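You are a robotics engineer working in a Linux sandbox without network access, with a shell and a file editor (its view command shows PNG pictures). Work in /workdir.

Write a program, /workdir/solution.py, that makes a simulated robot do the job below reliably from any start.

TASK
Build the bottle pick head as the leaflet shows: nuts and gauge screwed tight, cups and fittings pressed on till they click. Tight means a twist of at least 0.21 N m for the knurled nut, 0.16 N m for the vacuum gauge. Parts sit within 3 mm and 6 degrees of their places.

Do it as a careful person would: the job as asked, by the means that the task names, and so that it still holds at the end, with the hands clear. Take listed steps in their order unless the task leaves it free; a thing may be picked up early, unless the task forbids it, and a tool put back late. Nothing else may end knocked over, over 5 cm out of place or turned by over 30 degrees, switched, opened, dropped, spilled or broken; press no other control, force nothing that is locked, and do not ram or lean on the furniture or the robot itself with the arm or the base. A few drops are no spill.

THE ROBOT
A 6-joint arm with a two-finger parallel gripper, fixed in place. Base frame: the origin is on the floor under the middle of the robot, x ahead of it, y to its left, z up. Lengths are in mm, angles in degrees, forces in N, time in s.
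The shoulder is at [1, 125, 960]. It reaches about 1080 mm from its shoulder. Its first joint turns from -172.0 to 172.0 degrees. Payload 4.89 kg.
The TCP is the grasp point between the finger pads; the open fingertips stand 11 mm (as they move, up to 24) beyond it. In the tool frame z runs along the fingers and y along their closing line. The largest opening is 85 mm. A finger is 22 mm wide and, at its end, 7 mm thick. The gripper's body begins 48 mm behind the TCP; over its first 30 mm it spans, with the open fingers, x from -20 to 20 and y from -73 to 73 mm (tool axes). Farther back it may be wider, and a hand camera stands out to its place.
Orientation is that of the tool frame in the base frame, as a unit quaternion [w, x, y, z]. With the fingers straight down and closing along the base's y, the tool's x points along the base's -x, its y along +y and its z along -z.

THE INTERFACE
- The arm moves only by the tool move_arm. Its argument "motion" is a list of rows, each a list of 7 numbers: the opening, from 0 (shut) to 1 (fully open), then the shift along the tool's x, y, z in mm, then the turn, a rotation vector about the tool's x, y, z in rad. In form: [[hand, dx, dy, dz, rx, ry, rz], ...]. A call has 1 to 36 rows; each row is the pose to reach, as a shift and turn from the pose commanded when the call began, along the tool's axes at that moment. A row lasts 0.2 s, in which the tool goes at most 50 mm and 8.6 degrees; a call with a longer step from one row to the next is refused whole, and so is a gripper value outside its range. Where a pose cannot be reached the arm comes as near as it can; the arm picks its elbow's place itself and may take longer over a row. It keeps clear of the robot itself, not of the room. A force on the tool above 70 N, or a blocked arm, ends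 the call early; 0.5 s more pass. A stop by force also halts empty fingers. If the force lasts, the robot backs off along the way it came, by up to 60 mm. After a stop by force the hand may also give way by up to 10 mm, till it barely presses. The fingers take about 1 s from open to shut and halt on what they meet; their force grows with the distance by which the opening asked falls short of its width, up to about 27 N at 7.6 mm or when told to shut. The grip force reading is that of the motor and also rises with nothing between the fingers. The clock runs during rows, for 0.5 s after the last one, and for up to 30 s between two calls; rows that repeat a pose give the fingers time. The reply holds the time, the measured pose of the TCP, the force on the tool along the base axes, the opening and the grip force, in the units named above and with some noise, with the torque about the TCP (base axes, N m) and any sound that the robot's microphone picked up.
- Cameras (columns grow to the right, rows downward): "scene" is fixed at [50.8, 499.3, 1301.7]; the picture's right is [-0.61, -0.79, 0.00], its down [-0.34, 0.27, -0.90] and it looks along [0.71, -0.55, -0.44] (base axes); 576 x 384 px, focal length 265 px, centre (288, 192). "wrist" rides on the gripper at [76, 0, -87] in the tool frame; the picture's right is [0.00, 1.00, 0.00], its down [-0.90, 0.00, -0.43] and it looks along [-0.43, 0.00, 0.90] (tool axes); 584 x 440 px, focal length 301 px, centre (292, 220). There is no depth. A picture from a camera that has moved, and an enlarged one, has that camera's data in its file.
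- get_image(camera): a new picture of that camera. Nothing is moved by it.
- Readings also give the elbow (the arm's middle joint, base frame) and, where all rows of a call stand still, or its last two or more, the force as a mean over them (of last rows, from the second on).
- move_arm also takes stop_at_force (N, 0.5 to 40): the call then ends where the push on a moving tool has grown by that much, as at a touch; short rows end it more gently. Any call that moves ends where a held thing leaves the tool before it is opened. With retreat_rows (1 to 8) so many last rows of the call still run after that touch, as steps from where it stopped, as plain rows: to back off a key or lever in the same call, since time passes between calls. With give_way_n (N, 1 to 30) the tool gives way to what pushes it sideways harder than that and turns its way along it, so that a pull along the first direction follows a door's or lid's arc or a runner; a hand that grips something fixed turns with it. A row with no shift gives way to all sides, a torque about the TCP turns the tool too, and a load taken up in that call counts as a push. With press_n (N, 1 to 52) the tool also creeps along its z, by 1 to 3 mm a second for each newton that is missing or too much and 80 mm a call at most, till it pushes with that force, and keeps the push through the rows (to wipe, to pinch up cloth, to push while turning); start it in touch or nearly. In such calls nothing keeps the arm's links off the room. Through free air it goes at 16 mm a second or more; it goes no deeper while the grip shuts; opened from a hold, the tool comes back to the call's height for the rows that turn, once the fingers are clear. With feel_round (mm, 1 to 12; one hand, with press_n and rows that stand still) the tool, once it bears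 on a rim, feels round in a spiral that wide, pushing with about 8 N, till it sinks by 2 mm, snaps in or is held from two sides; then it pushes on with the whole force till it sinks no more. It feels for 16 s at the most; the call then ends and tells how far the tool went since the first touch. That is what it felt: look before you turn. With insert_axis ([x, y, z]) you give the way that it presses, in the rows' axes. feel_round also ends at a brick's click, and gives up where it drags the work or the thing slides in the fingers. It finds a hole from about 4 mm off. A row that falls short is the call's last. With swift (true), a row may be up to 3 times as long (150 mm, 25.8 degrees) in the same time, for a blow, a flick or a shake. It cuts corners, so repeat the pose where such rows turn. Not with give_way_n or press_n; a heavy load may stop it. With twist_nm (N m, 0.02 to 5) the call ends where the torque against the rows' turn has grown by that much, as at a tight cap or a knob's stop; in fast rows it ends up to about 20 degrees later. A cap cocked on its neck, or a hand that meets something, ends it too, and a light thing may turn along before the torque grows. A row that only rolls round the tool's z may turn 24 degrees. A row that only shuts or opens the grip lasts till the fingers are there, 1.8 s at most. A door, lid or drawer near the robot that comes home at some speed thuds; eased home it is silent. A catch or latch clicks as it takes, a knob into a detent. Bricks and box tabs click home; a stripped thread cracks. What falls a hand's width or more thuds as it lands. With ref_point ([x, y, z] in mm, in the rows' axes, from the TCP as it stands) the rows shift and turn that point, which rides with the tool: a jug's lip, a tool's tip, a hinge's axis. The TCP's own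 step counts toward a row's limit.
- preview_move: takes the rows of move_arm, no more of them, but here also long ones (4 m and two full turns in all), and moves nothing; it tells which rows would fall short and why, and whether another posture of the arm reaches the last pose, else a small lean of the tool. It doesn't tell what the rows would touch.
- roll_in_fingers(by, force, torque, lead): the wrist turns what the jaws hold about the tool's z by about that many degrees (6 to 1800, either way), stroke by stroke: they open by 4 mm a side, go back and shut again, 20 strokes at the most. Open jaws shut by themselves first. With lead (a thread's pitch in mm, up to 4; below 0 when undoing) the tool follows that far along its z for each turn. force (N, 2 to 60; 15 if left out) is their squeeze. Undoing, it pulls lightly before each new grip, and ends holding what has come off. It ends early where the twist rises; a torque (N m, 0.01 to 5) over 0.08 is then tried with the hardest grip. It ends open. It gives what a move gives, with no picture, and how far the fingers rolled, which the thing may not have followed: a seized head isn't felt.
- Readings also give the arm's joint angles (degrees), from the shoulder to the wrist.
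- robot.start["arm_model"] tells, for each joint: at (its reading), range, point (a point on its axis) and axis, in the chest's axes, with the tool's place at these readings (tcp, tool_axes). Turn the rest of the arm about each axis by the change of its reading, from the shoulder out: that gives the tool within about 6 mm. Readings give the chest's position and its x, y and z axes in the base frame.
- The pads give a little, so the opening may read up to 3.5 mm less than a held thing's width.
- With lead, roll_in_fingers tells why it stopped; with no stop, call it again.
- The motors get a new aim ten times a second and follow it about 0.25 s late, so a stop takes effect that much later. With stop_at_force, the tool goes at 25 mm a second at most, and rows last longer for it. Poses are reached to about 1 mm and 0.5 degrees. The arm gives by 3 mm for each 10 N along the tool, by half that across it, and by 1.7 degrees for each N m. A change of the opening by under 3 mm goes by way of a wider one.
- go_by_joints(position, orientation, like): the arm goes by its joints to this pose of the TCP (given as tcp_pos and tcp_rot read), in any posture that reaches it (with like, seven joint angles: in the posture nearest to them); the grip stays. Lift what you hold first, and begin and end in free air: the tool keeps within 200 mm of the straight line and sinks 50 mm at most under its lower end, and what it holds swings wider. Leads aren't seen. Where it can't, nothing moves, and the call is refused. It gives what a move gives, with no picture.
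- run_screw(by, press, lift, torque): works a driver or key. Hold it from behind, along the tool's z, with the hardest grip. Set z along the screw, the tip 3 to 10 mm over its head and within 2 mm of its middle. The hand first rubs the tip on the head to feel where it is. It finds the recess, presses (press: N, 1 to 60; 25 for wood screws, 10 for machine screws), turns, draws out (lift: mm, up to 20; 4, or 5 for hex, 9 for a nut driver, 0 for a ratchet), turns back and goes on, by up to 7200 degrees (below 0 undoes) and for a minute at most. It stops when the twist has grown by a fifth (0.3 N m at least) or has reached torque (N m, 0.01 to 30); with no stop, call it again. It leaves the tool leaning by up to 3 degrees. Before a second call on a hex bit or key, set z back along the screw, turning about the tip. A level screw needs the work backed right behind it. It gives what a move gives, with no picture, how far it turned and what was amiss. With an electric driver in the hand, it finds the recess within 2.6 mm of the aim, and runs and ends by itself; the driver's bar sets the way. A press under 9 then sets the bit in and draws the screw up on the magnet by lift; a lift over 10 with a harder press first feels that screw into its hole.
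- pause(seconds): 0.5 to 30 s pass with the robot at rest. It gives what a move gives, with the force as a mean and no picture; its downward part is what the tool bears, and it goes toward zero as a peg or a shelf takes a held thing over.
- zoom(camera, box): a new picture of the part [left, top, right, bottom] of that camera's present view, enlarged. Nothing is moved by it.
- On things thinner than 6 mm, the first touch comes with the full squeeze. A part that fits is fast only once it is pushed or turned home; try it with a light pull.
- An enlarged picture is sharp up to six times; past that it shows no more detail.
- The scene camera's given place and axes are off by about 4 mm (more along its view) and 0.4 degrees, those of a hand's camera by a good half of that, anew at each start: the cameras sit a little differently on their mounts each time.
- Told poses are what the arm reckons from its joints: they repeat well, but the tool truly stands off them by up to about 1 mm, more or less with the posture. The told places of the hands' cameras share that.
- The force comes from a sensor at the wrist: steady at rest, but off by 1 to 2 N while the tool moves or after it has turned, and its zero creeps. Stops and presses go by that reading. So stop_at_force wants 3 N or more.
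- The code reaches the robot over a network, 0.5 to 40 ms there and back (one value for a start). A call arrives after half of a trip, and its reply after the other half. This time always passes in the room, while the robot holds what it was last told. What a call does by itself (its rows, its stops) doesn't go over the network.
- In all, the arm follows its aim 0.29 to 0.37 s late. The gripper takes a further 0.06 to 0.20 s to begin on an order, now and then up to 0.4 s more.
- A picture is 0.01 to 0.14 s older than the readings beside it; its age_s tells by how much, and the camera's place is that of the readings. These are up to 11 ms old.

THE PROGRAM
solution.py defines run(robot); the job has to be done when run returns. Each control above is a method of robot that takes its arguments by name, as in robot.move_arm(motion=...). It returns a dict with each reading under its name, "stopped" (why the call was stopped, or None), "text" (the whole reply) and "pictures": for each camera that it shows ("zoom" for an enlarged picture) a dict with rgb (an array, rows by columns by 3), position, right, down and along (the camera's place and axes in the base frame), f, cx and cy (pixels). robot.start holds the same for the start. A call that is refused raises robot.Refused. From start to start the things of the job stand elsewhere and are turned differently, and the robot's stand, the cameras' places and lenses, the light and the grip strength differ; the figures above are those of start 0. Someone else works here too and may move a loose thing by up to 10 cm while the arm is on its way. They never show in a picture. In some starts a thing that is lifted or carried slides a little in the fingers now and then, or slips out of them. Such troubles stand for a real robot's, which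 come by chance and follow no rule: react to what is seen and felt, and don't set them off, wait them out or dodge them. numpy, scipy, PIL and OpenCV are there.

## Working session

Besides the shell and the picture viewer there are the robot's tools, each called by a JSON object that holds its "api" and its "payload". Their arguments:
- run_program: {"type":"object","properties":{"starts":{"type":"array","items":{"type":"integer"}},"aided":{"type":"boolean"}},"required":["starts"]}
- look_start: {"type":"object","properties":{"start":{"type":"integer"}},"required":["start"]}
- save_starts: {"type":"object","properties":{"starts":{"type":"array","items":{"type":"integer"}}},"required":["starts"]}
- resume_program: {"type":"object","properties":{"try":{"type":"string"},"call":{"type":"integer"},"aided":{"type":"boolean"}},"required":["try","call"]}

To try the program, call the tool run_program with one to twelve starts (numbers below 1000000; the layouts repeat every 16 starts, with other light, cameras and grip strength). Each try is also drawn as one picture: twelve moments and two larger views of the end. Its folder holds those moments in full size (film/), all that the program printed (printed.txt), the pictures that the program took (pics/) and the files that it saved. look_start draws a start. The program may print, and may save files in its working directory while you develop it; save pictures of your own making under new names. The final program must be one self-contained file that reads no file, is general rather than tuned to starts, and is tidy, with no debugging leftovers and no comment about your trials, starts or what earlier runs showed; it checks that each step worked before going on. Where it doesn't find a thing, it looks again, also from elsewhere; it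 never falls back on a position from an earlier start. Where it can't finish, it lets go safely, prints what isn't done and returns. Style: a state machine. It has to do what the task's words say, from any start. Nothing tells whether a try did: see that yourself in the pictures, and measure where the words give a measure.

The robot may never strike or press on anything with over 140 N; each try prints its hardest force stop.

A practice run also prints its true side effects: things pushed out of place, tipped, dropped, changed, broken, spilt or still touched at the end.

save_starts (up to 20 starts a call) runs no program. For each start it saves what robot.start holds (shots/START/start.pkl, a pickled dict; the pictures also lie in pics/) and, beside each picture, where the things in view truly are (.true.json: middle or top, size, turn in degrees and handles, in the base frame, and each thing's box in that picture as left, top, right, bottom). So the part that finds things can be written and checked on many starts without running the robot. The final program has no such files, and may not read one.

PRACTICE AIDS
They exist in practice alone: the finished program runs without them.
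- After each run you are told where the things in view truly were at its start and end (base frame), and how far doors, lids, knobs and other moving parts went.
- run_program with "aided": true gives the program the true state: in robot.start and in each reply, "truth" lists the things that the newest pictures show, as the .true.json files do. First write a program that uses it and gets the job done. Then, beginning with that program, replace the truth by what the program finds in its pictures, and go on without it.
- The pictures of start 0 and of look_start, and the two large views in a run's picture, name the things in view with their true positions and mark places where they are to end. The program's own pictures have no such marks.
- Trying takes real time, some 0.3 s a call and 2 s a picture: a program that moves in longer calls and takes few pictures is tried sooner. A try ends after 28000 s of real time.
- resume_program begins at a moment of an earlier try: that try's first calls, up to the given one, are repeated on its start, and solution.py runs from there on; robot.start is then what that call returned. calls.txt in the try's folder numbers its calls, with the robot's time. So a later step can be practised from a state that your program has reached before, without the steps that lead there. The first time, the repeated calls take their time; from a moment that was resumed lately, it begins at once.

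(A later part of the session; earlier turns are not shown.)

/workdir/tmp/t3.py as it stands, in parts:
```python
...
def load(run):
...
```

```bash
cd /workdir && cat src/c_vision.py dev/data1.py dev/lib.py dev/lib2.py tmp/t3.py
```

```text
# ---------------------------------------------------------------- pictures

EDGE_DIRECTIONS = 8


def sample(image, pixels):
    """Image values at a two-dimensional array of pixel positions."""
    pixels = np.clip(pixels, -9999, 9999).astype(np.float32)
    return cv2.remap(image, pixels[..., 0], pixels[..., 1], cv2.INTER_LINEAR, borderMode=cv2.BORDER_REPLICATE)


def blurred(image, sigma):
    return cv2.GaussianBlur(image.astype(np.float32), (0, 0), sigma)


def ramp(value, low, high):
    return np.clip((value - low) / (high - low), 0, 1)


def disc(radius):
    return cv2.getStructuringElement(cv2.MORPH_ELLIPSE, (2 * int(radius) + 1,) * 2)


class Edges:
    """The sharp edge points of an image, and the nearest of them for each pixel and direction."""

    def __init__(self, image, least_noise):
        smooth = blurred(image, 1.0)
        gx, gy = (np.atleast_3d(cv2.Sobel(smooth, -1, *order, scale=0.125)) for order in ((1, 0), (0, 1)))
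        xx, yy, xy = dot(gx, gx), dot(gy, gy), dot(gx, gy)
        slant, size = np.arctan2(2 * xy, xx - yy) / 2, np.sqrt((xx + yy + np.hypot(xx - yy, 2 * xy)) / 2)
        noise = max(np.percentile(size[::4, ::4], 35), least_noise)
        pixels = lattice(*map(np.arange, size.shape))[..., ::-1].astype(np.float32)
        normal = np.stack([np.cos(slant), np.sin(slant)], -1)
        far_before, before, after, far_after = (sample(size, pixels + k * normal) for k in (-3.5, -1, 1, 3.5))
        rise = size - np.minimum(far_before, far_after)
        keep = (size > before) & (size >= after) & (rise > 2.2 * noise) & (rise > 0.4 * size)
        shift = (before - after)[keep] / (before + after - 2 * size)[keep] / 2
        self.points = np.vstack([pixels[keep] + shift[:, None] * normal[keep], [[-999, -999]]]).astype(np.float32)
        self.strength = np.append(ramp(rise[keep] / noise, 1, 6), 0).astype(np.float32)
        self.nearest = np.empty((EDGE_DIRECTIONS, size.size), np.int32)
        for k in range(EDGE_DIRECTIONS):
            chosen = abs(np.cos(slant[keep] - k * np.pi / EDGE_DIRECTIONS)) < 0.36
            field_ = np.ones(size.shape, np.uint8)
            field_[keep] = ~chosen
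            labels = cv2.distanceTransformWithLabels(field_, cv2.DIST_L2, 5, labelType=cv2.DIST_LABEL_PIXEL)[1]
            self.nearest[k] = np.append(-1, np.flatnonzero(chosen))[labels.ravel()]


class View:
    """A picture of the wrist camera with its pose; screens are the boxes that may hide things in it."""

    def __init__(self, picture, mount, grey, opening, screens):
        self.rgb = np.ascontiguousarray(picture["rgb"], np.uint8)
        self.size = np.array(self.rgb.shape[1::-1])
        self.f, self.centre = picture["f"], vec(picture["cx"], picture["cy"]) - 0.5
        axes = np.stack([picture["right"], picture["down"], picture["along"]], 1)
        self.told = Pose(vec(*picture["position"]), Rotation.from_matrix(axes).as_matrix())
        self.tool = self.told @ CAMERA.inverse
        self.screens = list(screens) + [Solid(self.tool @ s.pose, s.half) for s in gripper(round(opening))[:-4]]
        self.grey, self.cache = grey, {}
        self.remount(mount)

    def remount(self, mount):
        self.eye = self.told @ Pose(mount[:3], cv2.Rodrigues(np.radians(mount[3:]))[0])

    def pixels(self, local):
        return self.centre.astype(local.dtype) + self.f * local[..., :2] / np.maximum(local[..., 2:], 1)

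    def project(self, points):
        return self.pixels(self.eye.into(points))

    def scale(self, point):
        """Pixels per mm at a point."""
        return self.f / max(self.eye.into(point)[2], 1.0)

    def inside(self, pixels, margin=0):
        middle = (self.size - 1) / 2
        u, v = (abs(pixels[..., k] - float(middle[k])) <= middle[k] - margin for k in (0, 1))
        return u & v

    @cached_property
    def depth(self):
        """For each pixel, the depth of the nearest screen."""
        width, height = self.size
        flat = (lattice(np.arange(0.5, height, 2), np.arange(0.5, width, 2))[..., ::-1] - self.centre) / self.f
        rays = np.dstack([flat, np.ones(flat.shape[:2])]).astype(np.float32)
        depth = np.full(flat.shape[:2], 9999, np.float32)
        for solid in self.screens:
            corners = np.clip(self.project(solid.skin(9999)), 0, self.size).astype(int) // 2
            (left, top), (right, bottom) = corners.min(0), corners.max(0) + 1
            local = rays[top:bottom, left:right] @ (self.eye.R.T @ solid.pose.R) + 1e-9
            middle, half = -solid.pose.into(self.eye.p) / local, solid.half / abs(local)
            enter, leave = (middle - half).max(-1), (middle + half).min(-1)
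            patch = depth[top:bottom, left:right]
            patch[...] = np.where((enter < leave) & (enter > 0), np.minimum(patch, enter), patch)
        return cv2.resize(depth, (width, height), interpolation=cv2.INTER_NEAREST).ravel()

    def locate(self, local):
        """For points in the camera's frame: their pixels, the indexes of these, and whether they are in sight."""
        pixels = self.pixels(local)
        inside = self.inside(pixels, 2)
        whole = (pixels + 0.5).astype(np.int32)
        index = (whole[..., 1] * self.size[0] + whole[..., 0]) * inside
        return pixels, index, inside & (local[..., 2] < self.depth[index] + 3.5)

    @cached_property
    def usual_scale(self):
        return self.f / min(np.percentile(self.depth[::97], 30), 450)

    def colour(self, name):
        """How much each pixel has a colour, from 0 to 1, taking the table as grey."""
        if name not in self.cache:
            r, g, b = cv2.split((blurred(self.rgb, 0.8) + 4) / (self.grey + 4).astype(np.float32))
            warm, yellow = (r - g) / (r + g), (g - b) / (g + b)
            self.cache[name] = {
                "red": lambda: ramp(warm, 0.18, 0.3),
                "blue": lambda: ramp((b - r) / (b + r), 0.1, 0.25),
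                "dark": lambda: ramp(np.maximum(r, b), 0.75, 0.45),
                "white": lambda: ramp(g, 1.15, 1.4) * ramp(abs(warm) + abs(yellow), 0.3, 0.2),
                "steel": lambda: ramp(abs(warm) + abs(yellow), 0.3, 0.2),
                "gold": lambda: self.coils(ramp(yellow, 0.1, 0.32) * ramp(warm, 0.28, 0.2), g),
            }[name]()
        return self.cache[name]

    def coils(self, gold, green):
        """Gold without the smooth areas of it, and with the gaps between a spring's turns filled."""
        scale, shade = self.usual_scale, np.log(green)
        detail = blurred(abs(shade - blurred(shade, max(scale, 1.5))), max(0.8 * scale, 1))
        return cv2.morphologyEx(gold * ramp(detail, 0.03, 0.06), cv2.MORPH_CLOSE, disc(3.5 * scale))

    def edges(self, colour):
        key = ("edges", colour == "gold")
        if key not in self.cache:
            self.cache[key] = Edges(self.colour(colour), 0.012) if colour == "gold" else Edges(self.rgb, 0.3)
        return self.cache[key]


# ---------------------------------------------------------- finding things

class Fit:
    """Poses of one kind of thing, compared with its outline in some views, all at once."""

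    def __init__(self, kind, views, places, axes):
        self.kind, self.views = kind, views
        self.places, self.axes = np.array(places, float), np.array(axes, float)
        self.moved = np.zeros((len(self.places), 6))

    def matches(self, stride):
        """For each view, the poses in it, their outlines and how far the picture's edges are from these."""
        for view in self.views:
            local = view.eye.into(self.places).astype(np.float32)
            shown = np.flatnonzero(view.inside(view.pixels(local), -0.5 * self.kind.size * view.usual_scale))
            for first in range(0, len(shown), 2000):
                which = shown[first:first + 2000]
                outline = self.kind.outline(local[which], view.eye.R.T @ self.axes[which], stride)
                points, tangents = outline[:, 0] + local[which, None], outline[:, 1]
                pixels, index, seen = view.locate(points)
                normals = np.cross(points, tangents)
                slant = np.arctan2(normals[..., 0], -normals[..., 1]) * (EDGE_DIRECTIONS / np.pi)
                edges = view.edges(self.kind.colour)
                nearest = edges.nearest[np.rint(slant).astype(np.int32) % EDGE_DIRECTIONS, index]
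                gap, normals, mm = edges.points[nearest] - pixels, unit(normals), points[..., 2] / view.f
                off = dot(gap, normals[..., :2]) * mm
                far = np.maximum(abs(off), (norm(gap) - 1) * mm)
                yield view, which, outline, normals, off, far, seen, edges.strength[nearest]

    def scores(self, tolerance, stride=1):
        """For each pose, the share of its outline that lies on edges, weighed by its colour."""
        sums = np.zeros((5, len(self.places)))
        for view, which, outline, _, _, far, seen, strength in self.matches(stride):
            _, index, clear = view.locate(outline[:, 2:] + view.eye.into(self.places[which, None, None]))
            colour = view.colour(self.kind.colour).ravel()[index] * clear
            sums[:, which] += np.mean([seen * strength * np.exp(-0.5 * (far / tolerance) ** 2), seen,
                                       colour[:, 0], colour[:, 1], clear[:, 0]], 2)
        matched, seen, inner, outer, clear = sums
        colour = (inner - (0.4 * outer if self.kind.colour != "steel" else 0)) / (clear + 0.01)
        return matched / (seen + 0.25) * (0.25 + 0.75 * ramp(colour, 0, 0.7))

    def keep(self, which):
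        self.places, self.axes, self.moved = self.places[which], self.axes[which], self.moved[which]

    def keep_best(self, count, tolerance, stride, each):
        """Keeps the best poses, but only so many in each small square of the table."""
        order = np.argsort(-self.scores(tolerance, stride))
        squares = np.floor(self.places[order, :2] / 12) @ [1, 1000]
        grouped = np.argsort(squares, kind="stable")
        rank = np.arange(len(order)) - np.searchsorted(squares[grouped], squares[grouped])
        self.keep(order[np.sort(grouped[rank < each])[:count]])

    def refine(self, tolerances, freedom, frame=np.eye(3), stride=1):
        """Draws the poses onto the edges; freedom is how far they may shift and turn along a frame's axes."""
        turned = np.kron(np.eye(2), frame)
        stiffness = turned @ np.diag(np.r_[freedom[:3], np.radians(freedom[3:])] ** -2.0) @ turned.T
        for tolerance in tolerances:
            system, pull = np.tile(stiffness, (len(self.places), 1, 1)), -self.moved @ stiffness
            for view, which, outline, normals, off, far, seen, strength in self.matches(stride):
                slopes = np.dstack([normals @ view.eye.R.T, np.cross(outline[:, 0], normals) @ view.eye.R.T])
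                weight = 0.2 * stride * seen * strength / (tolerance + far ** 2 / tolerance) ** 2
                weighted = (slopes * weight[..., None]).transpose(0, 2, 1)
                system[which] += weighted @ slopes
                pull[which] += (weighted @ off[..., None])[..., 0]
            step = np.linalg.solve(system, pull[..., None])[..., 0]
            self.moved += step
            self.places += step[:, :3]
            self.axes = Rotation.from_rotvec(step[:, 3:]).as_matrix() @ self.axes

    def things(self, tolerance):
        found = [Thing(self.kind, Pose(p, R), s) for p, R, s in zip(self.places, self.axes, self.scores(tolerance))]
        return sorted(found, key=lambda thing: -thing.score)


def likely_spots(kind, views, spots):
    """Those spots round which most views show edges of all directions, and the kind's colour."""
    votes, reach = np.zeros(len(spots)), min(kind.size, 0.75 * kind.width + 2)
    for view in views:
        pixels, index, seen = view.locate(view.eye.into(spots + Z * kind.width / 2))
        if seen.any():
            edges, radius = view.edges(kind.colour), reach * view.scale(spots[seen].mean(0))
            nearest = edges.nearest[:, index[seen]]
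            ringed = (norm(edges.points[nearest] - pixels[seen]) < radius).sum(0) >= EDGE_DIRECTIONS - 1
            tinted = cv2.blur(view.colour(kind.colour), (int(1.4 * radius),) * 2).ravel()[index[seen]]
            votes[seen] += np.where(ringed & (tinted > (0.05 if kind is GAUGE else 0.25)), 1, -1)
    return spots[votes > 0]


def resting_axes(kind):
    """Ways in which a part may stand, lie or lean."""
    tilts = set(kind.rests) | ({35, 145} if kind is NUT else {70, 110} if kind is STEM else set())
    axes = []
    for tilt in tilts:
        step = 360 if tilt % 180 == 0 else 360 / int(1.1 * kind.size + 4)
        axes += [turn(Z, yaw) @ turn(Y, tilt) for yaw in np.arange(0, 180 if kind.reversible else 360, step)]
    return np.array(axes)


def find_parts(kind, views, spots, tolerance, count=250):
    """The best poses of a kind of part that rests on one of the spots."""
    spots, axes = likely_spots(kind, views, spots), resting_axes(kind)
    if not len(spots):
        return []
    lifts = -(axes[:, 2] @ kind.skin.T).min(1)
    fit = Fit(kind, views, (spots[:, None] + lifts[:, None] * Z).reshape(-1, 3), np.tile(axes, (len(spots), 1, 1)))
    fit.keep_best(8 * count, 2.0, 6, 60)
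    fit.refine((2.5, 1.8), (4, 4, 2, 15, 15, 15), stride=3)
    fit.keep_best(count, 1.0, 2, 12)
    fit.refine(np.geomspace(1.5, tolerance, 6), (6, 6, 2, 20, 20, 20))
    return fit.things(tolerance)


def distinct(things, taken=()):
    """The best of the things, without those that would share their room with a better one."""
    kept = []
    for thing in sorted(things, key=lambda thing: -thing.score):
        core = thing.pose.out(np.vstack([0.75 * thing.kind.skin[::5], np.zeros(3)]))
        near = (other for other in [*taken, *kept] if norm(other.pose.p - thing.pose.p) < other.kind.size + thing.kind.size)
        if all(norm(other.pose.p - thing.pose.p) > 9 and Solids(other.solids).gap(core).min() > -0.5 for other in near):
            kept.append(thing)
    return kept

class View:
    def __init__(self, picture, mount=np.zeros(6)):
        self.rgb = np.ascontiguousarray(picture["rgb"], np.uint8)
        self.f = picture["f"]
        self.centre = vec(picture["cx"], picture["cy"]) - 0.5
        axes = np.stack([picture["right"], picture["down"], picture["along"]], 1)
        self.told = Pose(vec(*picture["position"]), Rotation.from_matrix(axes).as_matrix())
        self.tool = self.told @ CAMERA.inverse
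        self.remount(mount)
    def remount(self, mount):
        twist = Rotation.from_rotvec(mount[3:], degrees=True).as_matrix()
        self.eye = Pose(self.told.out(mount[:3]), self.told.R @ twist)

    def project(self, points):
        local = self.eye.into(points)
        return self.centre + self.f * local[..., :2] / np.maximum(local[..., 2:], 1e-3)

    def ray(self, pixels):
        flat = (np.asarray(pixels, float) - self.centre) / self.f
        return unit(flat @ self.eye.R[:, :2].T + self.eye.R[:, 2])

    def on_level(self, pixels, height):
        ray = self.ray(pixels)
        return self.eye.p + ray * (height - self.eye.p[2]) / ray[..., 2:]

    def scale(self, point):
        """Pixels per mm at a point."""
        return self.f / max(self.eye.into(point)[2], 1.0)

    def inside(self, pixels, margin=0):
        size = vec(*self.rgb.shape[1::-1]) - 1
        return np.all((pixels >= margin) & (pixels <= size - margin), -1)


def sample(image, pixels):
    """Image values at a two-dimensional array of pixel positions."""
    pixels = np.clip(pixels, -9999, 9999).astype(np.float32)
    return cv2.remap(image, pixels[..., 0], pixels[..., 1], cv2.INTER_LINEAR, borderMode=cv2.BORDER_REPLICATE)


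def blurred(image, sigma):
    return cv2.GaussianBlur(image.astype(np.float32), (0, 0), sigma)


def grid(frame, us, vs, height=0.0):
    """Points of a level grid in a frame; rows go with its first axis, columns with its second."""
    u, v = np.meshgrid(us, vs, indexing="ij")
    return frame.out(np.stack([u, v, np.full(u.shape, height)], -1))


def fit_circle(view, image, centre, radius, reach):
    """Centre and radius of the level circle at which the image falls off outward, and the misfit."""
    spokes = circle(72)
    design = np.c_[spokes[:, :2], np.ones(len(spokes))]
    for width in (reach, min(reach, 2.0), 0.8):
        radii = np.arange(max(radius - width, 0.5), radius + width, 0.03)
        values = sample(image, view.project(centre + spokes[:, None] * radii[:, None]))
        edge = radii[gaussian_filter1d(values, 6, axis=1, order=1, mode="nearest").argmin(1)]
        fit = least_squares(lambda x: design @ x - edge, [0, 0, radius], loss="soft_l1", f_scale=0.05)
        centre, radius = centre + vec(*fit.x[:2], 0), max(fit.x[2], 1.0)
    return centre, radius, np.median(abs(fit.fun))


def redness(view):
    image = blurred(view.rgb, 1.0)
    return image[..., 0] - image[..., 2]


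import pickle,time
np.set_printoptions(suppress=True,linewidth=200,precision=2)
LOG=dict(pics=[],truth=[])
class Eye:
    def __init__(self, robot, arm):
        self.robot, self.arm = robot, arm
        self.mount = np.zeros(6)
        self.lens = View(robot.start['pictures']['wrist'])
    def zoom(self,box,tag):
        r=self.robot.zoom(camera="wrist", box=box); LOG['pics'].append((tag,self.arm.width)); LOG['truth'].append(r.get('truth',[]))
        return View(r["pictures"]["zoom"], self.mount)
    def wide(self,tag):
        return [self.zoom([l,0,l+340,256],tag) for l in (0,244)]
    def close_up(self, point, span,tag):
        local = CAMERA.into(self.arm.pose.into(point))
        size = vec(*self.lens.rgb.shape[1::-1])
        half = size / 2 / np.clip(size[1] * local[2] / (self.lens.f * span), 1.2, 6)
        middle = np.clip(self.lens.centre + self.lens.f * local[:2] / local[2], half, size - half)
        return self.zoom([int(round(v)) for v in (*(middle - half), *(middle + half))],tag)
def vantage(arm,target,yaw,slope,distance,off):
    R=tool_axes(yaw,direction(yaw,180-slope+off))
    pose=Pose(target-distance*direction(yaw,180-slope)-R@CAMERA.p,R)
    for lean in (0,8,-8,16,-16,24,32,40,48):
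        q=pose.turned(turn(np.cross(target-arm.base,Z),lean),target)
        if arm.reaches(q): return q
    print('no vantage',target,yaw)
def travel(arm,goal,low):
    a=arm.aim; y0,y1=arm.yaw_of(a),arm.yaw_of(goal)
    n=int(max(norm(goal.p-a.p)/38,np.hypot(y1-y0,angle(a.axis,goal.axis))/7))+1
    poses=[]
    for s in np.arange(1,n+1)/n:
        q=Pose(a.p+s*(goal.p-a.p),tool_axes(y0+s*(y1-y0),unit(a.axis+s*(goal.axis-a.axis))))
        if s<1: q.p[2]=max(q.p[2],low)
        poses.append(q)
    for k in range(3):
        r=arm.move(*poses,step=45)
        if r['stopped']: print('STOP',r['stopped'])
        if norm(arm.pose.p-goal.p)<5 and angle(arm.pose.R[:,0],goal.R[:,0])<2: break
        print('short',arm.pose.p,goal.p,r['text'][-200:]); poses=[goal]
def find_rings(views,centre,reach):
    steps=np.arange(-reach,reach,1.5); pts=centre+lattice(steps,steps,[0])[:,:,0]
    off=lattice(*[np.arange(-13,14)*1.5]*2); r=norm(off)
    best=np.zeros((2,)+pts.shape[:2])
    for v in views:
        im=blurred(v.rgb,0.7)+8; uv=v.project(pts); ch=sample((im[...,0]-im[...,2])/(im[...,0]+im[...,2]),uv)
        resp=[]
        for spoke in circle(6):
            sec=unit(off)@spoke[:2]>0.8; a=(r>10)&(r<13.5)&sec
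            for b in ((r>16)&(r<19)&sec,(r>4.5)&(r<7.5)&sec): resp.append(cv2.filter2D(ch,-1,a/a.sum()-b/b.sum()))
        best=np.maximum(best,np.array([-np.max(resp,0),np.min(resp,0)])*v.inside(uv,12))
    out=[pts.reshape(-1,3)[b.argmax()] for b in best]
    print('rings',best.max((1,2)),norm(out[0]-out[1]).round(1),[b[norm(pts-o)>20].max().round(3) for b,o in zip(best,out)])
    if best.max((1,2)).min()>0.04 and abs(norm(out[0]-out[1])-170)<15: return out
def calib(arm,eye,rings):
    obs=[]; yaw=heading(rings[0]-rings[1])-90; bias=[]
    for i,L in ((0,[(0,0,170),(0,-25,80),(0,0,70),(-110,0,70)]),(1,[(0,20,80),(110,0,70),(0,0,70)])):
        for roll,tilt,h in L:
            R=turn(Z,heading(rings[i]-arm.base)-10+roll)@turn(Y,tilt)@DOWN
            P=Pose(rings[i]-R[:,2]*h,R)
            if not arm.reaches(P): print('cal unreachable',i,roll,tilt); continue
            travel(arm,P,865)
            v=eye.close_up(rings[i],60,'cal'); bias.append(v.tool.p-arm.pose.p)
            c,r,e=fit_circle(v,redness(v)*(2*i-1),rings[i],13.9,8)
            if e>0.1 or abs(r-13.9)>0.8: print('bad ring',r,e)
            obs.append((i,v,v.project(c)))
    def res(x):
        o=[]
        for j,v,uv in obs:
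            v.remount(x[:6]); P=x[6+3*j:9+3*j]
            o.append((v.project(P)-uv)/v.f*180)
        return np.r_[np.ravel(o),x[:3]*0.03,x[3:6]*0.4,(x[8]-x[11])*0.3]
    x=least_squares(res,np.r_[np.zeros(6),rings[0],rings[1]]).x
    print('cal',x,res(x)[:-7].std().round(3),'bias',np.mean(bias,0),np.std(bias,0))
    eye.mount=x[:6]; LOG['cal']=x; LOG['bias']=np.mean(bias,0)
    b,r=x[6:9],x[9:12]
    return Pose((b+r)/2,turn(Z,heading(b-r)-90))
def run(robot):
    arm=Arm(robot); eye=Eye(robot,arm)
    try:
        arm.move(Pose(vec(*arm.aim.p[:2],max(arm.aim.p[2],1100)),arm.aim.R))
        for b in (15,55,-30,-70):
            C=level(arm.base)+direction(b)*640+Z*792
            travel(arm,vantage(arm,C,b,24,480,12),1100)
            rings=find_rings(eye.wide('find'),C,450)
            if rings: break
        M=calib(arm,eye,rings); yaw=heading(M.R[:,0])
        shots=[(-70,v,0,24) for v in (-450,-225,0,225,450)]+[(130,v,-90,16) for v in (400,80,-240)]+[(130,v,90,16) for v in (-400,-80,240)]
        for u,v,y,s in shots:
            travel(arm,vantage(arm,M.out([u,v,-52]),yaw+y,s,440,12),1040); eye.wide('survey')
        T=[]
        for t in sum(LOG['truth'][::-1],[]):
            if not any(t['name']==u['name'] and norm(vec(*t['centre'])-u['centre'])<6 for u in T): T.append(t)
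        T=[t for t in T if t['name'].split()[-1] in ('spring','sleeve','nut','cup','fitting','gauge','stem','bar')]
        T.sort(key=lambda t:-M.into(t['centre'])[1]); print(len(T),'parts')
        for k,t in enumerate(T):
            C=vec(*t['centre']); b=heading(C-arm.base)-10
            for y in (-75,0,75)[::1 if k%2 else -1]:
                q=vantage(arm,C,b+y,32,245,30)
                if q is None: continue
                q=q.shifted(unit(q.out(CAMERA.p)-C)*max(0,868-q.p[2])*1.3)
                travel(arm,q,875); eye.close_up(C,dict(stem=130,bar=260).get(t['name'].split()[-1],90),(k,t))
    finally:
        pickle.dump(LOG,open('log.pkl','wb'))
import sys,pickle,glob,os
sys.path.insert(0,'/workdir/dev')
for _f in sorted(glob.glob('/workdir/src/*.py')): exec(compile(open(_f).read(),_f,'exec'))
from mont import mont
from PIL import Image
np.set_printoptions(suppress=True,linewidth=200,precision=2)
def toview(d):
    v=View.__new__(View); v.__dict__.update(d)
    for k in ('told','tool','eye'): setattr(v,k,Pose(**d[k]))
    return v
def plane(v,O,ax,ay,xr,yr,ppm,grid=10,gam=0.6):
    xs=np.arange(xr[0],xr[1],1/ppm); ys=np.arange(yr[0],yr[1],1/ppm)
    P=np.asarray(O,float)+xs[None,:,None]*np.asarray(ax,float)+ys[:,None,None]*np.asarray(ay,float)
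    im=sample(v.rgb,v.project(P))
    im=(255*(im/255.)**gam).astype(np.uint8)
    ov=im.copy()
    for g in range(int(np.ceil(xr[0]/grid))*grid,xr[1],grid):
        c=int(round((g-xr[0])*ppm)); cv2.line(ov,(c,0),(c,9999),(0,255,0),1)
    for g in range(int(np.ceil(yr[0]/grid))*grid,yr[1],grid):
        c=int(round((g-yr[0])*ppm)); cv2.line(ov,(0,c),(9999,c),(0,255,0),1)
    im=cv2.addWeighted(im,0.7,ov,0.3,0)
    st=grid*(1 if grid*ppm>35 else 2)
    for g in range(int(np.ceil(xr[0]/st))*st,xr[1],st): cv2.putText(im,str(g),(int((g-xr[0])*ppm)+1,10),0,0.35,(255,0,255),1)
    for g in range(int(np.ceil(yr[0]/st))*st,yr[1],st): cv2.putText(im,str(g),(0,int((g-yr[0])*ppm)-1),0,0.35,(255,0,255),1)
    return im
def hcat(ims,out='tmp/m.png'):
    H=max(i.shape[0] for i in ims)
    Image.fromarray(np.hstack([np.pad(i,((0,H-i.shape[0]),(0,4),(0,0))) for i in ims])).save(out)
exec(open('/workdir/dev/lib.py').read())
import json,time
def rawpics(run):
    out=[]
    for f in sorted(glob.glob(run+'/pics/*zoom.png'),key=lambda f:int(os.path.basename(f).split('_')[0])):
        d=json.load(open(f[:-3]+'json')); d['rgb']=np.array(Image.open(f).convert('RGB')); out.append(d)
    return out
def draw(v,things,k=1,gam=0.7,label=True):
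    im=cv2.resize((255*(v.rgb/255.)**gam).astype(np.uint8),None,fx=k,fy=k,interpolation=cv2.INTER_CUBIC)
    for t in things:
        f=Fit(t.kind,[v],[t.pose.p],[t.pose.R])
        for view,which,outline,n,off,far,seen,st in f.matches(1):
            px=v.pixels(outline[0,0]+v.eye.into(t.pose.p))
            for p,fa,s in zip(px,far[0],seen[0]):
                cv2.circle(im,tuple(((p+.5)*k-.5).round().astype(int).tolist()),1 if v.scale(t.pose.p)*k>2.5 else 0,(0,0,255) if not s else (0,255,0) if fa<max(0.4,0.8/v.scale(t.pose.p)) else (255,0,255),-1)
            if label: cv2.putText(im,'%s %.2f'%(t.kind.name.split()[-1][:3],t.score),tuple((px.max(0)*k).astype(int).tolist()),0,0.4,(255,255,0),1)
    return im
exec(open('dev/lib2.py').read()); exec(open('tmp/ring.py').read())
def load(run):
    L=pickle.load(open(run+'/log.pkl','rb')); P=rawpics(run); x0=L['cal']; obs=[]
    for d,(tag,w) in zip(P,L['pics']):
        if tag not in('survey','find','cal'): continue
        v=View(d,x0[:6],None,85,[])
        for j in (0,1):
            C=x0[6+3*j:9+3*j]
            if v.inside(v.project(C),25):
                c,r,e=fit_circle(v,redness(v)*(2*j-1),C,13.9,6)
                if abs(r-13.9)<0.5 and e<0.25: obs.append((j,v,v.project(c),v.scale(C)))
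    def res(x):
        o=[]
        for j,v,uv,s in obs:
            v.remount(x[:6]); o.append((v.project(x[6+3*j:9+3*j])-uv)/s*(1 if s>3 else 0.4))
        return np.r_[np.ravel(o),x[:3]*0.03,x[3:6]*0.4,(x[8]-x[11])*0.3]
    x=least_squares(res,x0).x
    b,r=x[6:9],x[9:12]; M=Pose((b+r)/2,turn(Z,heading(b-r)-90))
    grey=np.median(np.array([d['rgb'][::8,::8] for d,(tag,w) in zip(P,L['pics']) if tag=='survey']).reshape(-1,3),0)
    V=[View(d,x[:6],grey,w,manifold_solids(M)[:3]) for d,(tag,w) in zip(P,L['pics'])]
    return L,V,M
if __name__=='__main__':
    L,V,M=load(sys.argv[1])
    S=[v for v,(tag,w) in zip(V,L['pics']) if tag=='survey']
    t=time.time(); [v.depth for v in S]; print('depth',time.time()-t)
    t=time.time(); print([len(v.edges('x').points) for v in S]); print('edges',time.time()-t)
    t=time.time(); print([len(v.edges('gold').points) for v in S]); print('edges',time.time()-t)
    spots=M.out(lattice(np.arange(-215,260,4),np.arange(-600,600,4),[TABLE,TABLE+18]).reshape(-1,3))
    allf=[]
    for k in PARTS:
        t=time.time(); n=len(likely_spots(k,S,spots)); t1=time.time()
        if n>4000: print(k.name,n); continue
        f=find_parts(k,S,spots,0.6); t2=time.time(); f=distinct(f); allf+=f
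        print(k.name,n,len(resting_axes(k)),round(t1-t,1),round(t2-t1,1),round(time.time()-t2,1),[(round(float(q.score),2),q.pose.p.round().astype(int).tolist(),int(q.tilt)) for q in f[:k.count+2]])
```

View /workdir/start0/pics/000_scene.png

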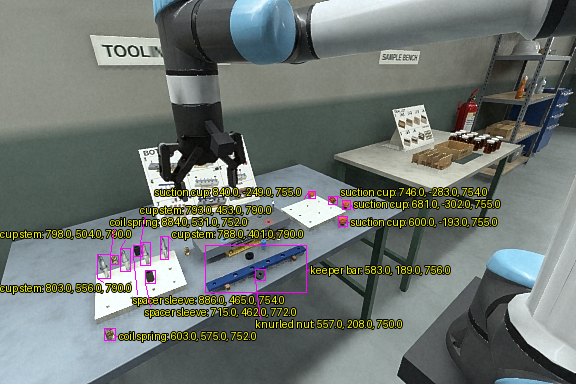

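```bash
cd /workdir && cat dev/mont.py; ls runs/019_start50 | head; ls runs/019_start50/pics | head -5; python - <<'E'
exec(open('tmp/t3.py').read().split("if __name__")[0])
L,V,M=load('runs/019_start50')
S=[v for v,(tag,w) in zip(V,L['pics']) if tag=='survey']
print(len(S))
ims=[cv2.resize(v.rgb,None,fx=0.66,fy=0.66,interpolation=cv2.INTER_AREA) for v in S[:20]]
rows=[np.hstack(ims[i:i+4]) for i in range(0,20,4)]
Image.fromarray(np.vstack(rows)).save('tmp/m.png')
for t in L['truth'][20]: print(t)
E
```

```text
import sys
from PIL import Image, ImageDraw
def mont(files,out,cols=3,scale=1.0,rot=0,labels=None):
    ims=[(Image.open(f) if isinstance(f,str) else Image.fromarray(f)).convert('RGB') for f in files]
    ims=[im.rotate(rot) if rot else im for im in ims]
    w,h=int(ims[0].width*scale),int(ims[0].height*scale)
    rows=(len(ims)+cols-1)//cols
    M=Image.new('RGB',(w*cols,h*rows))
    for i,im in enumerate(ims):
        im=im.resize((w,h),Image.LANCZOS)
        lab=labels[i] if labels else (files[i].split('/')[-1] if isinstance(files[i],str) else str(i))
        d=ImageDraw.Draw(im); d.rectangle([0,0,6*len(lab)+4,12],fill='black'); d.text((2,0),lab,fill='yellow')
        M.paste(im,((i%cols)*w,(i//cols)*h))
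    M.save(out)
if __name__=='__main__':
    mont(sys.argv[5:],sys.argv[1],int(sys.argv[2]),float(sys.argv[3]),int(sys.argv[4]))
calls.txt
film
film.png
log.pkl
pics
printed.txt
solution.py
000_scene.json
000_scene.png
000_wrist.json
000_wrist.png
004_zoom.json
22
{'name': 'coil spring', 'centre': [122.0, 649.0, 748.0], 'size': [16.0, 16.0, 25.0], 'yaw': 67.0, 'tilt': 90, 'foot_top_z': [738.0, 757.0]}
{'name': 'cup stem', 'centre': [137.0, 936.0, 790.0], 'size': [18.0, 18.0, 92.0], 'yaw': 45.0, 'tilt': 0, 'foot_top_z': [744.0, 836.0]}
{'name': 'coil spring', 'centre': [30.0, 713.0, 752.0], 'size': [16.0, 16.0, 25.0], 'yaw': -175.0, 'tilt': 0, 'foot_top_z': [740.0, 765.0]}
{'name': 'cup stem', 'centre': [174.0, 900.0, 790.0], 'size': [18.0, 18.0, 92.0], 'yaw': 45.0, 'tilt': 0, 'foot_top_z': [744.0, 836.0]}
{'name': 'coil spring', 'centre': [398.0, 730.0, 752.0], 'size': [16.0, 16.0, 25.0], 'yaw': 19.0, 'tilt': 0, 'foot_top_z': [740.0, 765.0]}
{'name': 'cup stem', 'centre': [211.0, 863.0, 790.0], 'size': [18.0, 18.0, 92.0], 'yaw': 45.0, 'tilt': 0, 'foot_top_z': [744.0, 836.0]}
{'name': 'coil spring', 'centre': [236.0, 950.0, 752.0], 'size': [16.0, 16.0, 25.0], 'yaw': -116.0, 'tilt': 0, 'foot_top_z': [740.0, 765.0]}
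{'name': 'cup stem', 'centre': [247.0, 826.0, 790.0], 'size': [18.0, 18.0, 92.0], 'yaw': 45.0, 'tilt': 0, 'foot_top_z': [744.0, 836.0]}
{'name': 'spacer sleeve', 'centre': [1.0, 945.0, 754.0], 'size': [20.0, 20.0, 28.0], 'yaw': 10.0, 'tilt': 0, 'foot_top_z': [740.0, 768.0]}
{'name': 'spacer sleeve', 'centre': [38.0, 986.0, 754.0], 'size': [20.0, 20.0, 28.0], 'yaw': 3.0, 'tilt': 0, 'foot_top_z': [740.0, 768.0]}
{'name': 'keeper bar', 'centre': [262.0, 542.0, 756.0], 'size': [320.0, 28.0, 8.0], 'yaw': -44.0, 'tilt': 0, 'foot_top_z': [752.0, 760.0]}
{'name': 'suction cup', 'centre': [303.0, 403.0, 755.0], 'size': [33.0, 33.0, 30.0], 'yaw': -110.0, 'tilt': 0, 'foot_top_z': [740.0, 769.0]}
{'name': 'suction cup', 'centre': [702.0, 361.0, 755.0], 'size': [33.0, 33.0, 30.0], 'yaw': -47.0, 'tilt': 180, 'foot_top_z': [740.0, 770.0]}
{'name': 'suction cup', 'centre': [455.0, 293.0, 755.0], 'size': [33.0, 33.0, 30.0], 'yaw': -37.0, 'tilt': 0, 'foot_top_z': [740.0, 769.0]}
{'name': 'suction cup', 'centre': [397.0, 382.0, 755.0], 'size': [33.0, 33.0, 30.0], 'yaw': -122.0, 'tilt': 0, 'foot_top_z': [740.0, 769.0]}
{'name': 'knurled nut', 'centre': [-38.0, 860.0, 747.0], 'size': [28.0, 28.0, 14.0], 'yaw': -147.0, 'tilt': 0, 'foot_top_z': [740.0, 754.0]}
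```

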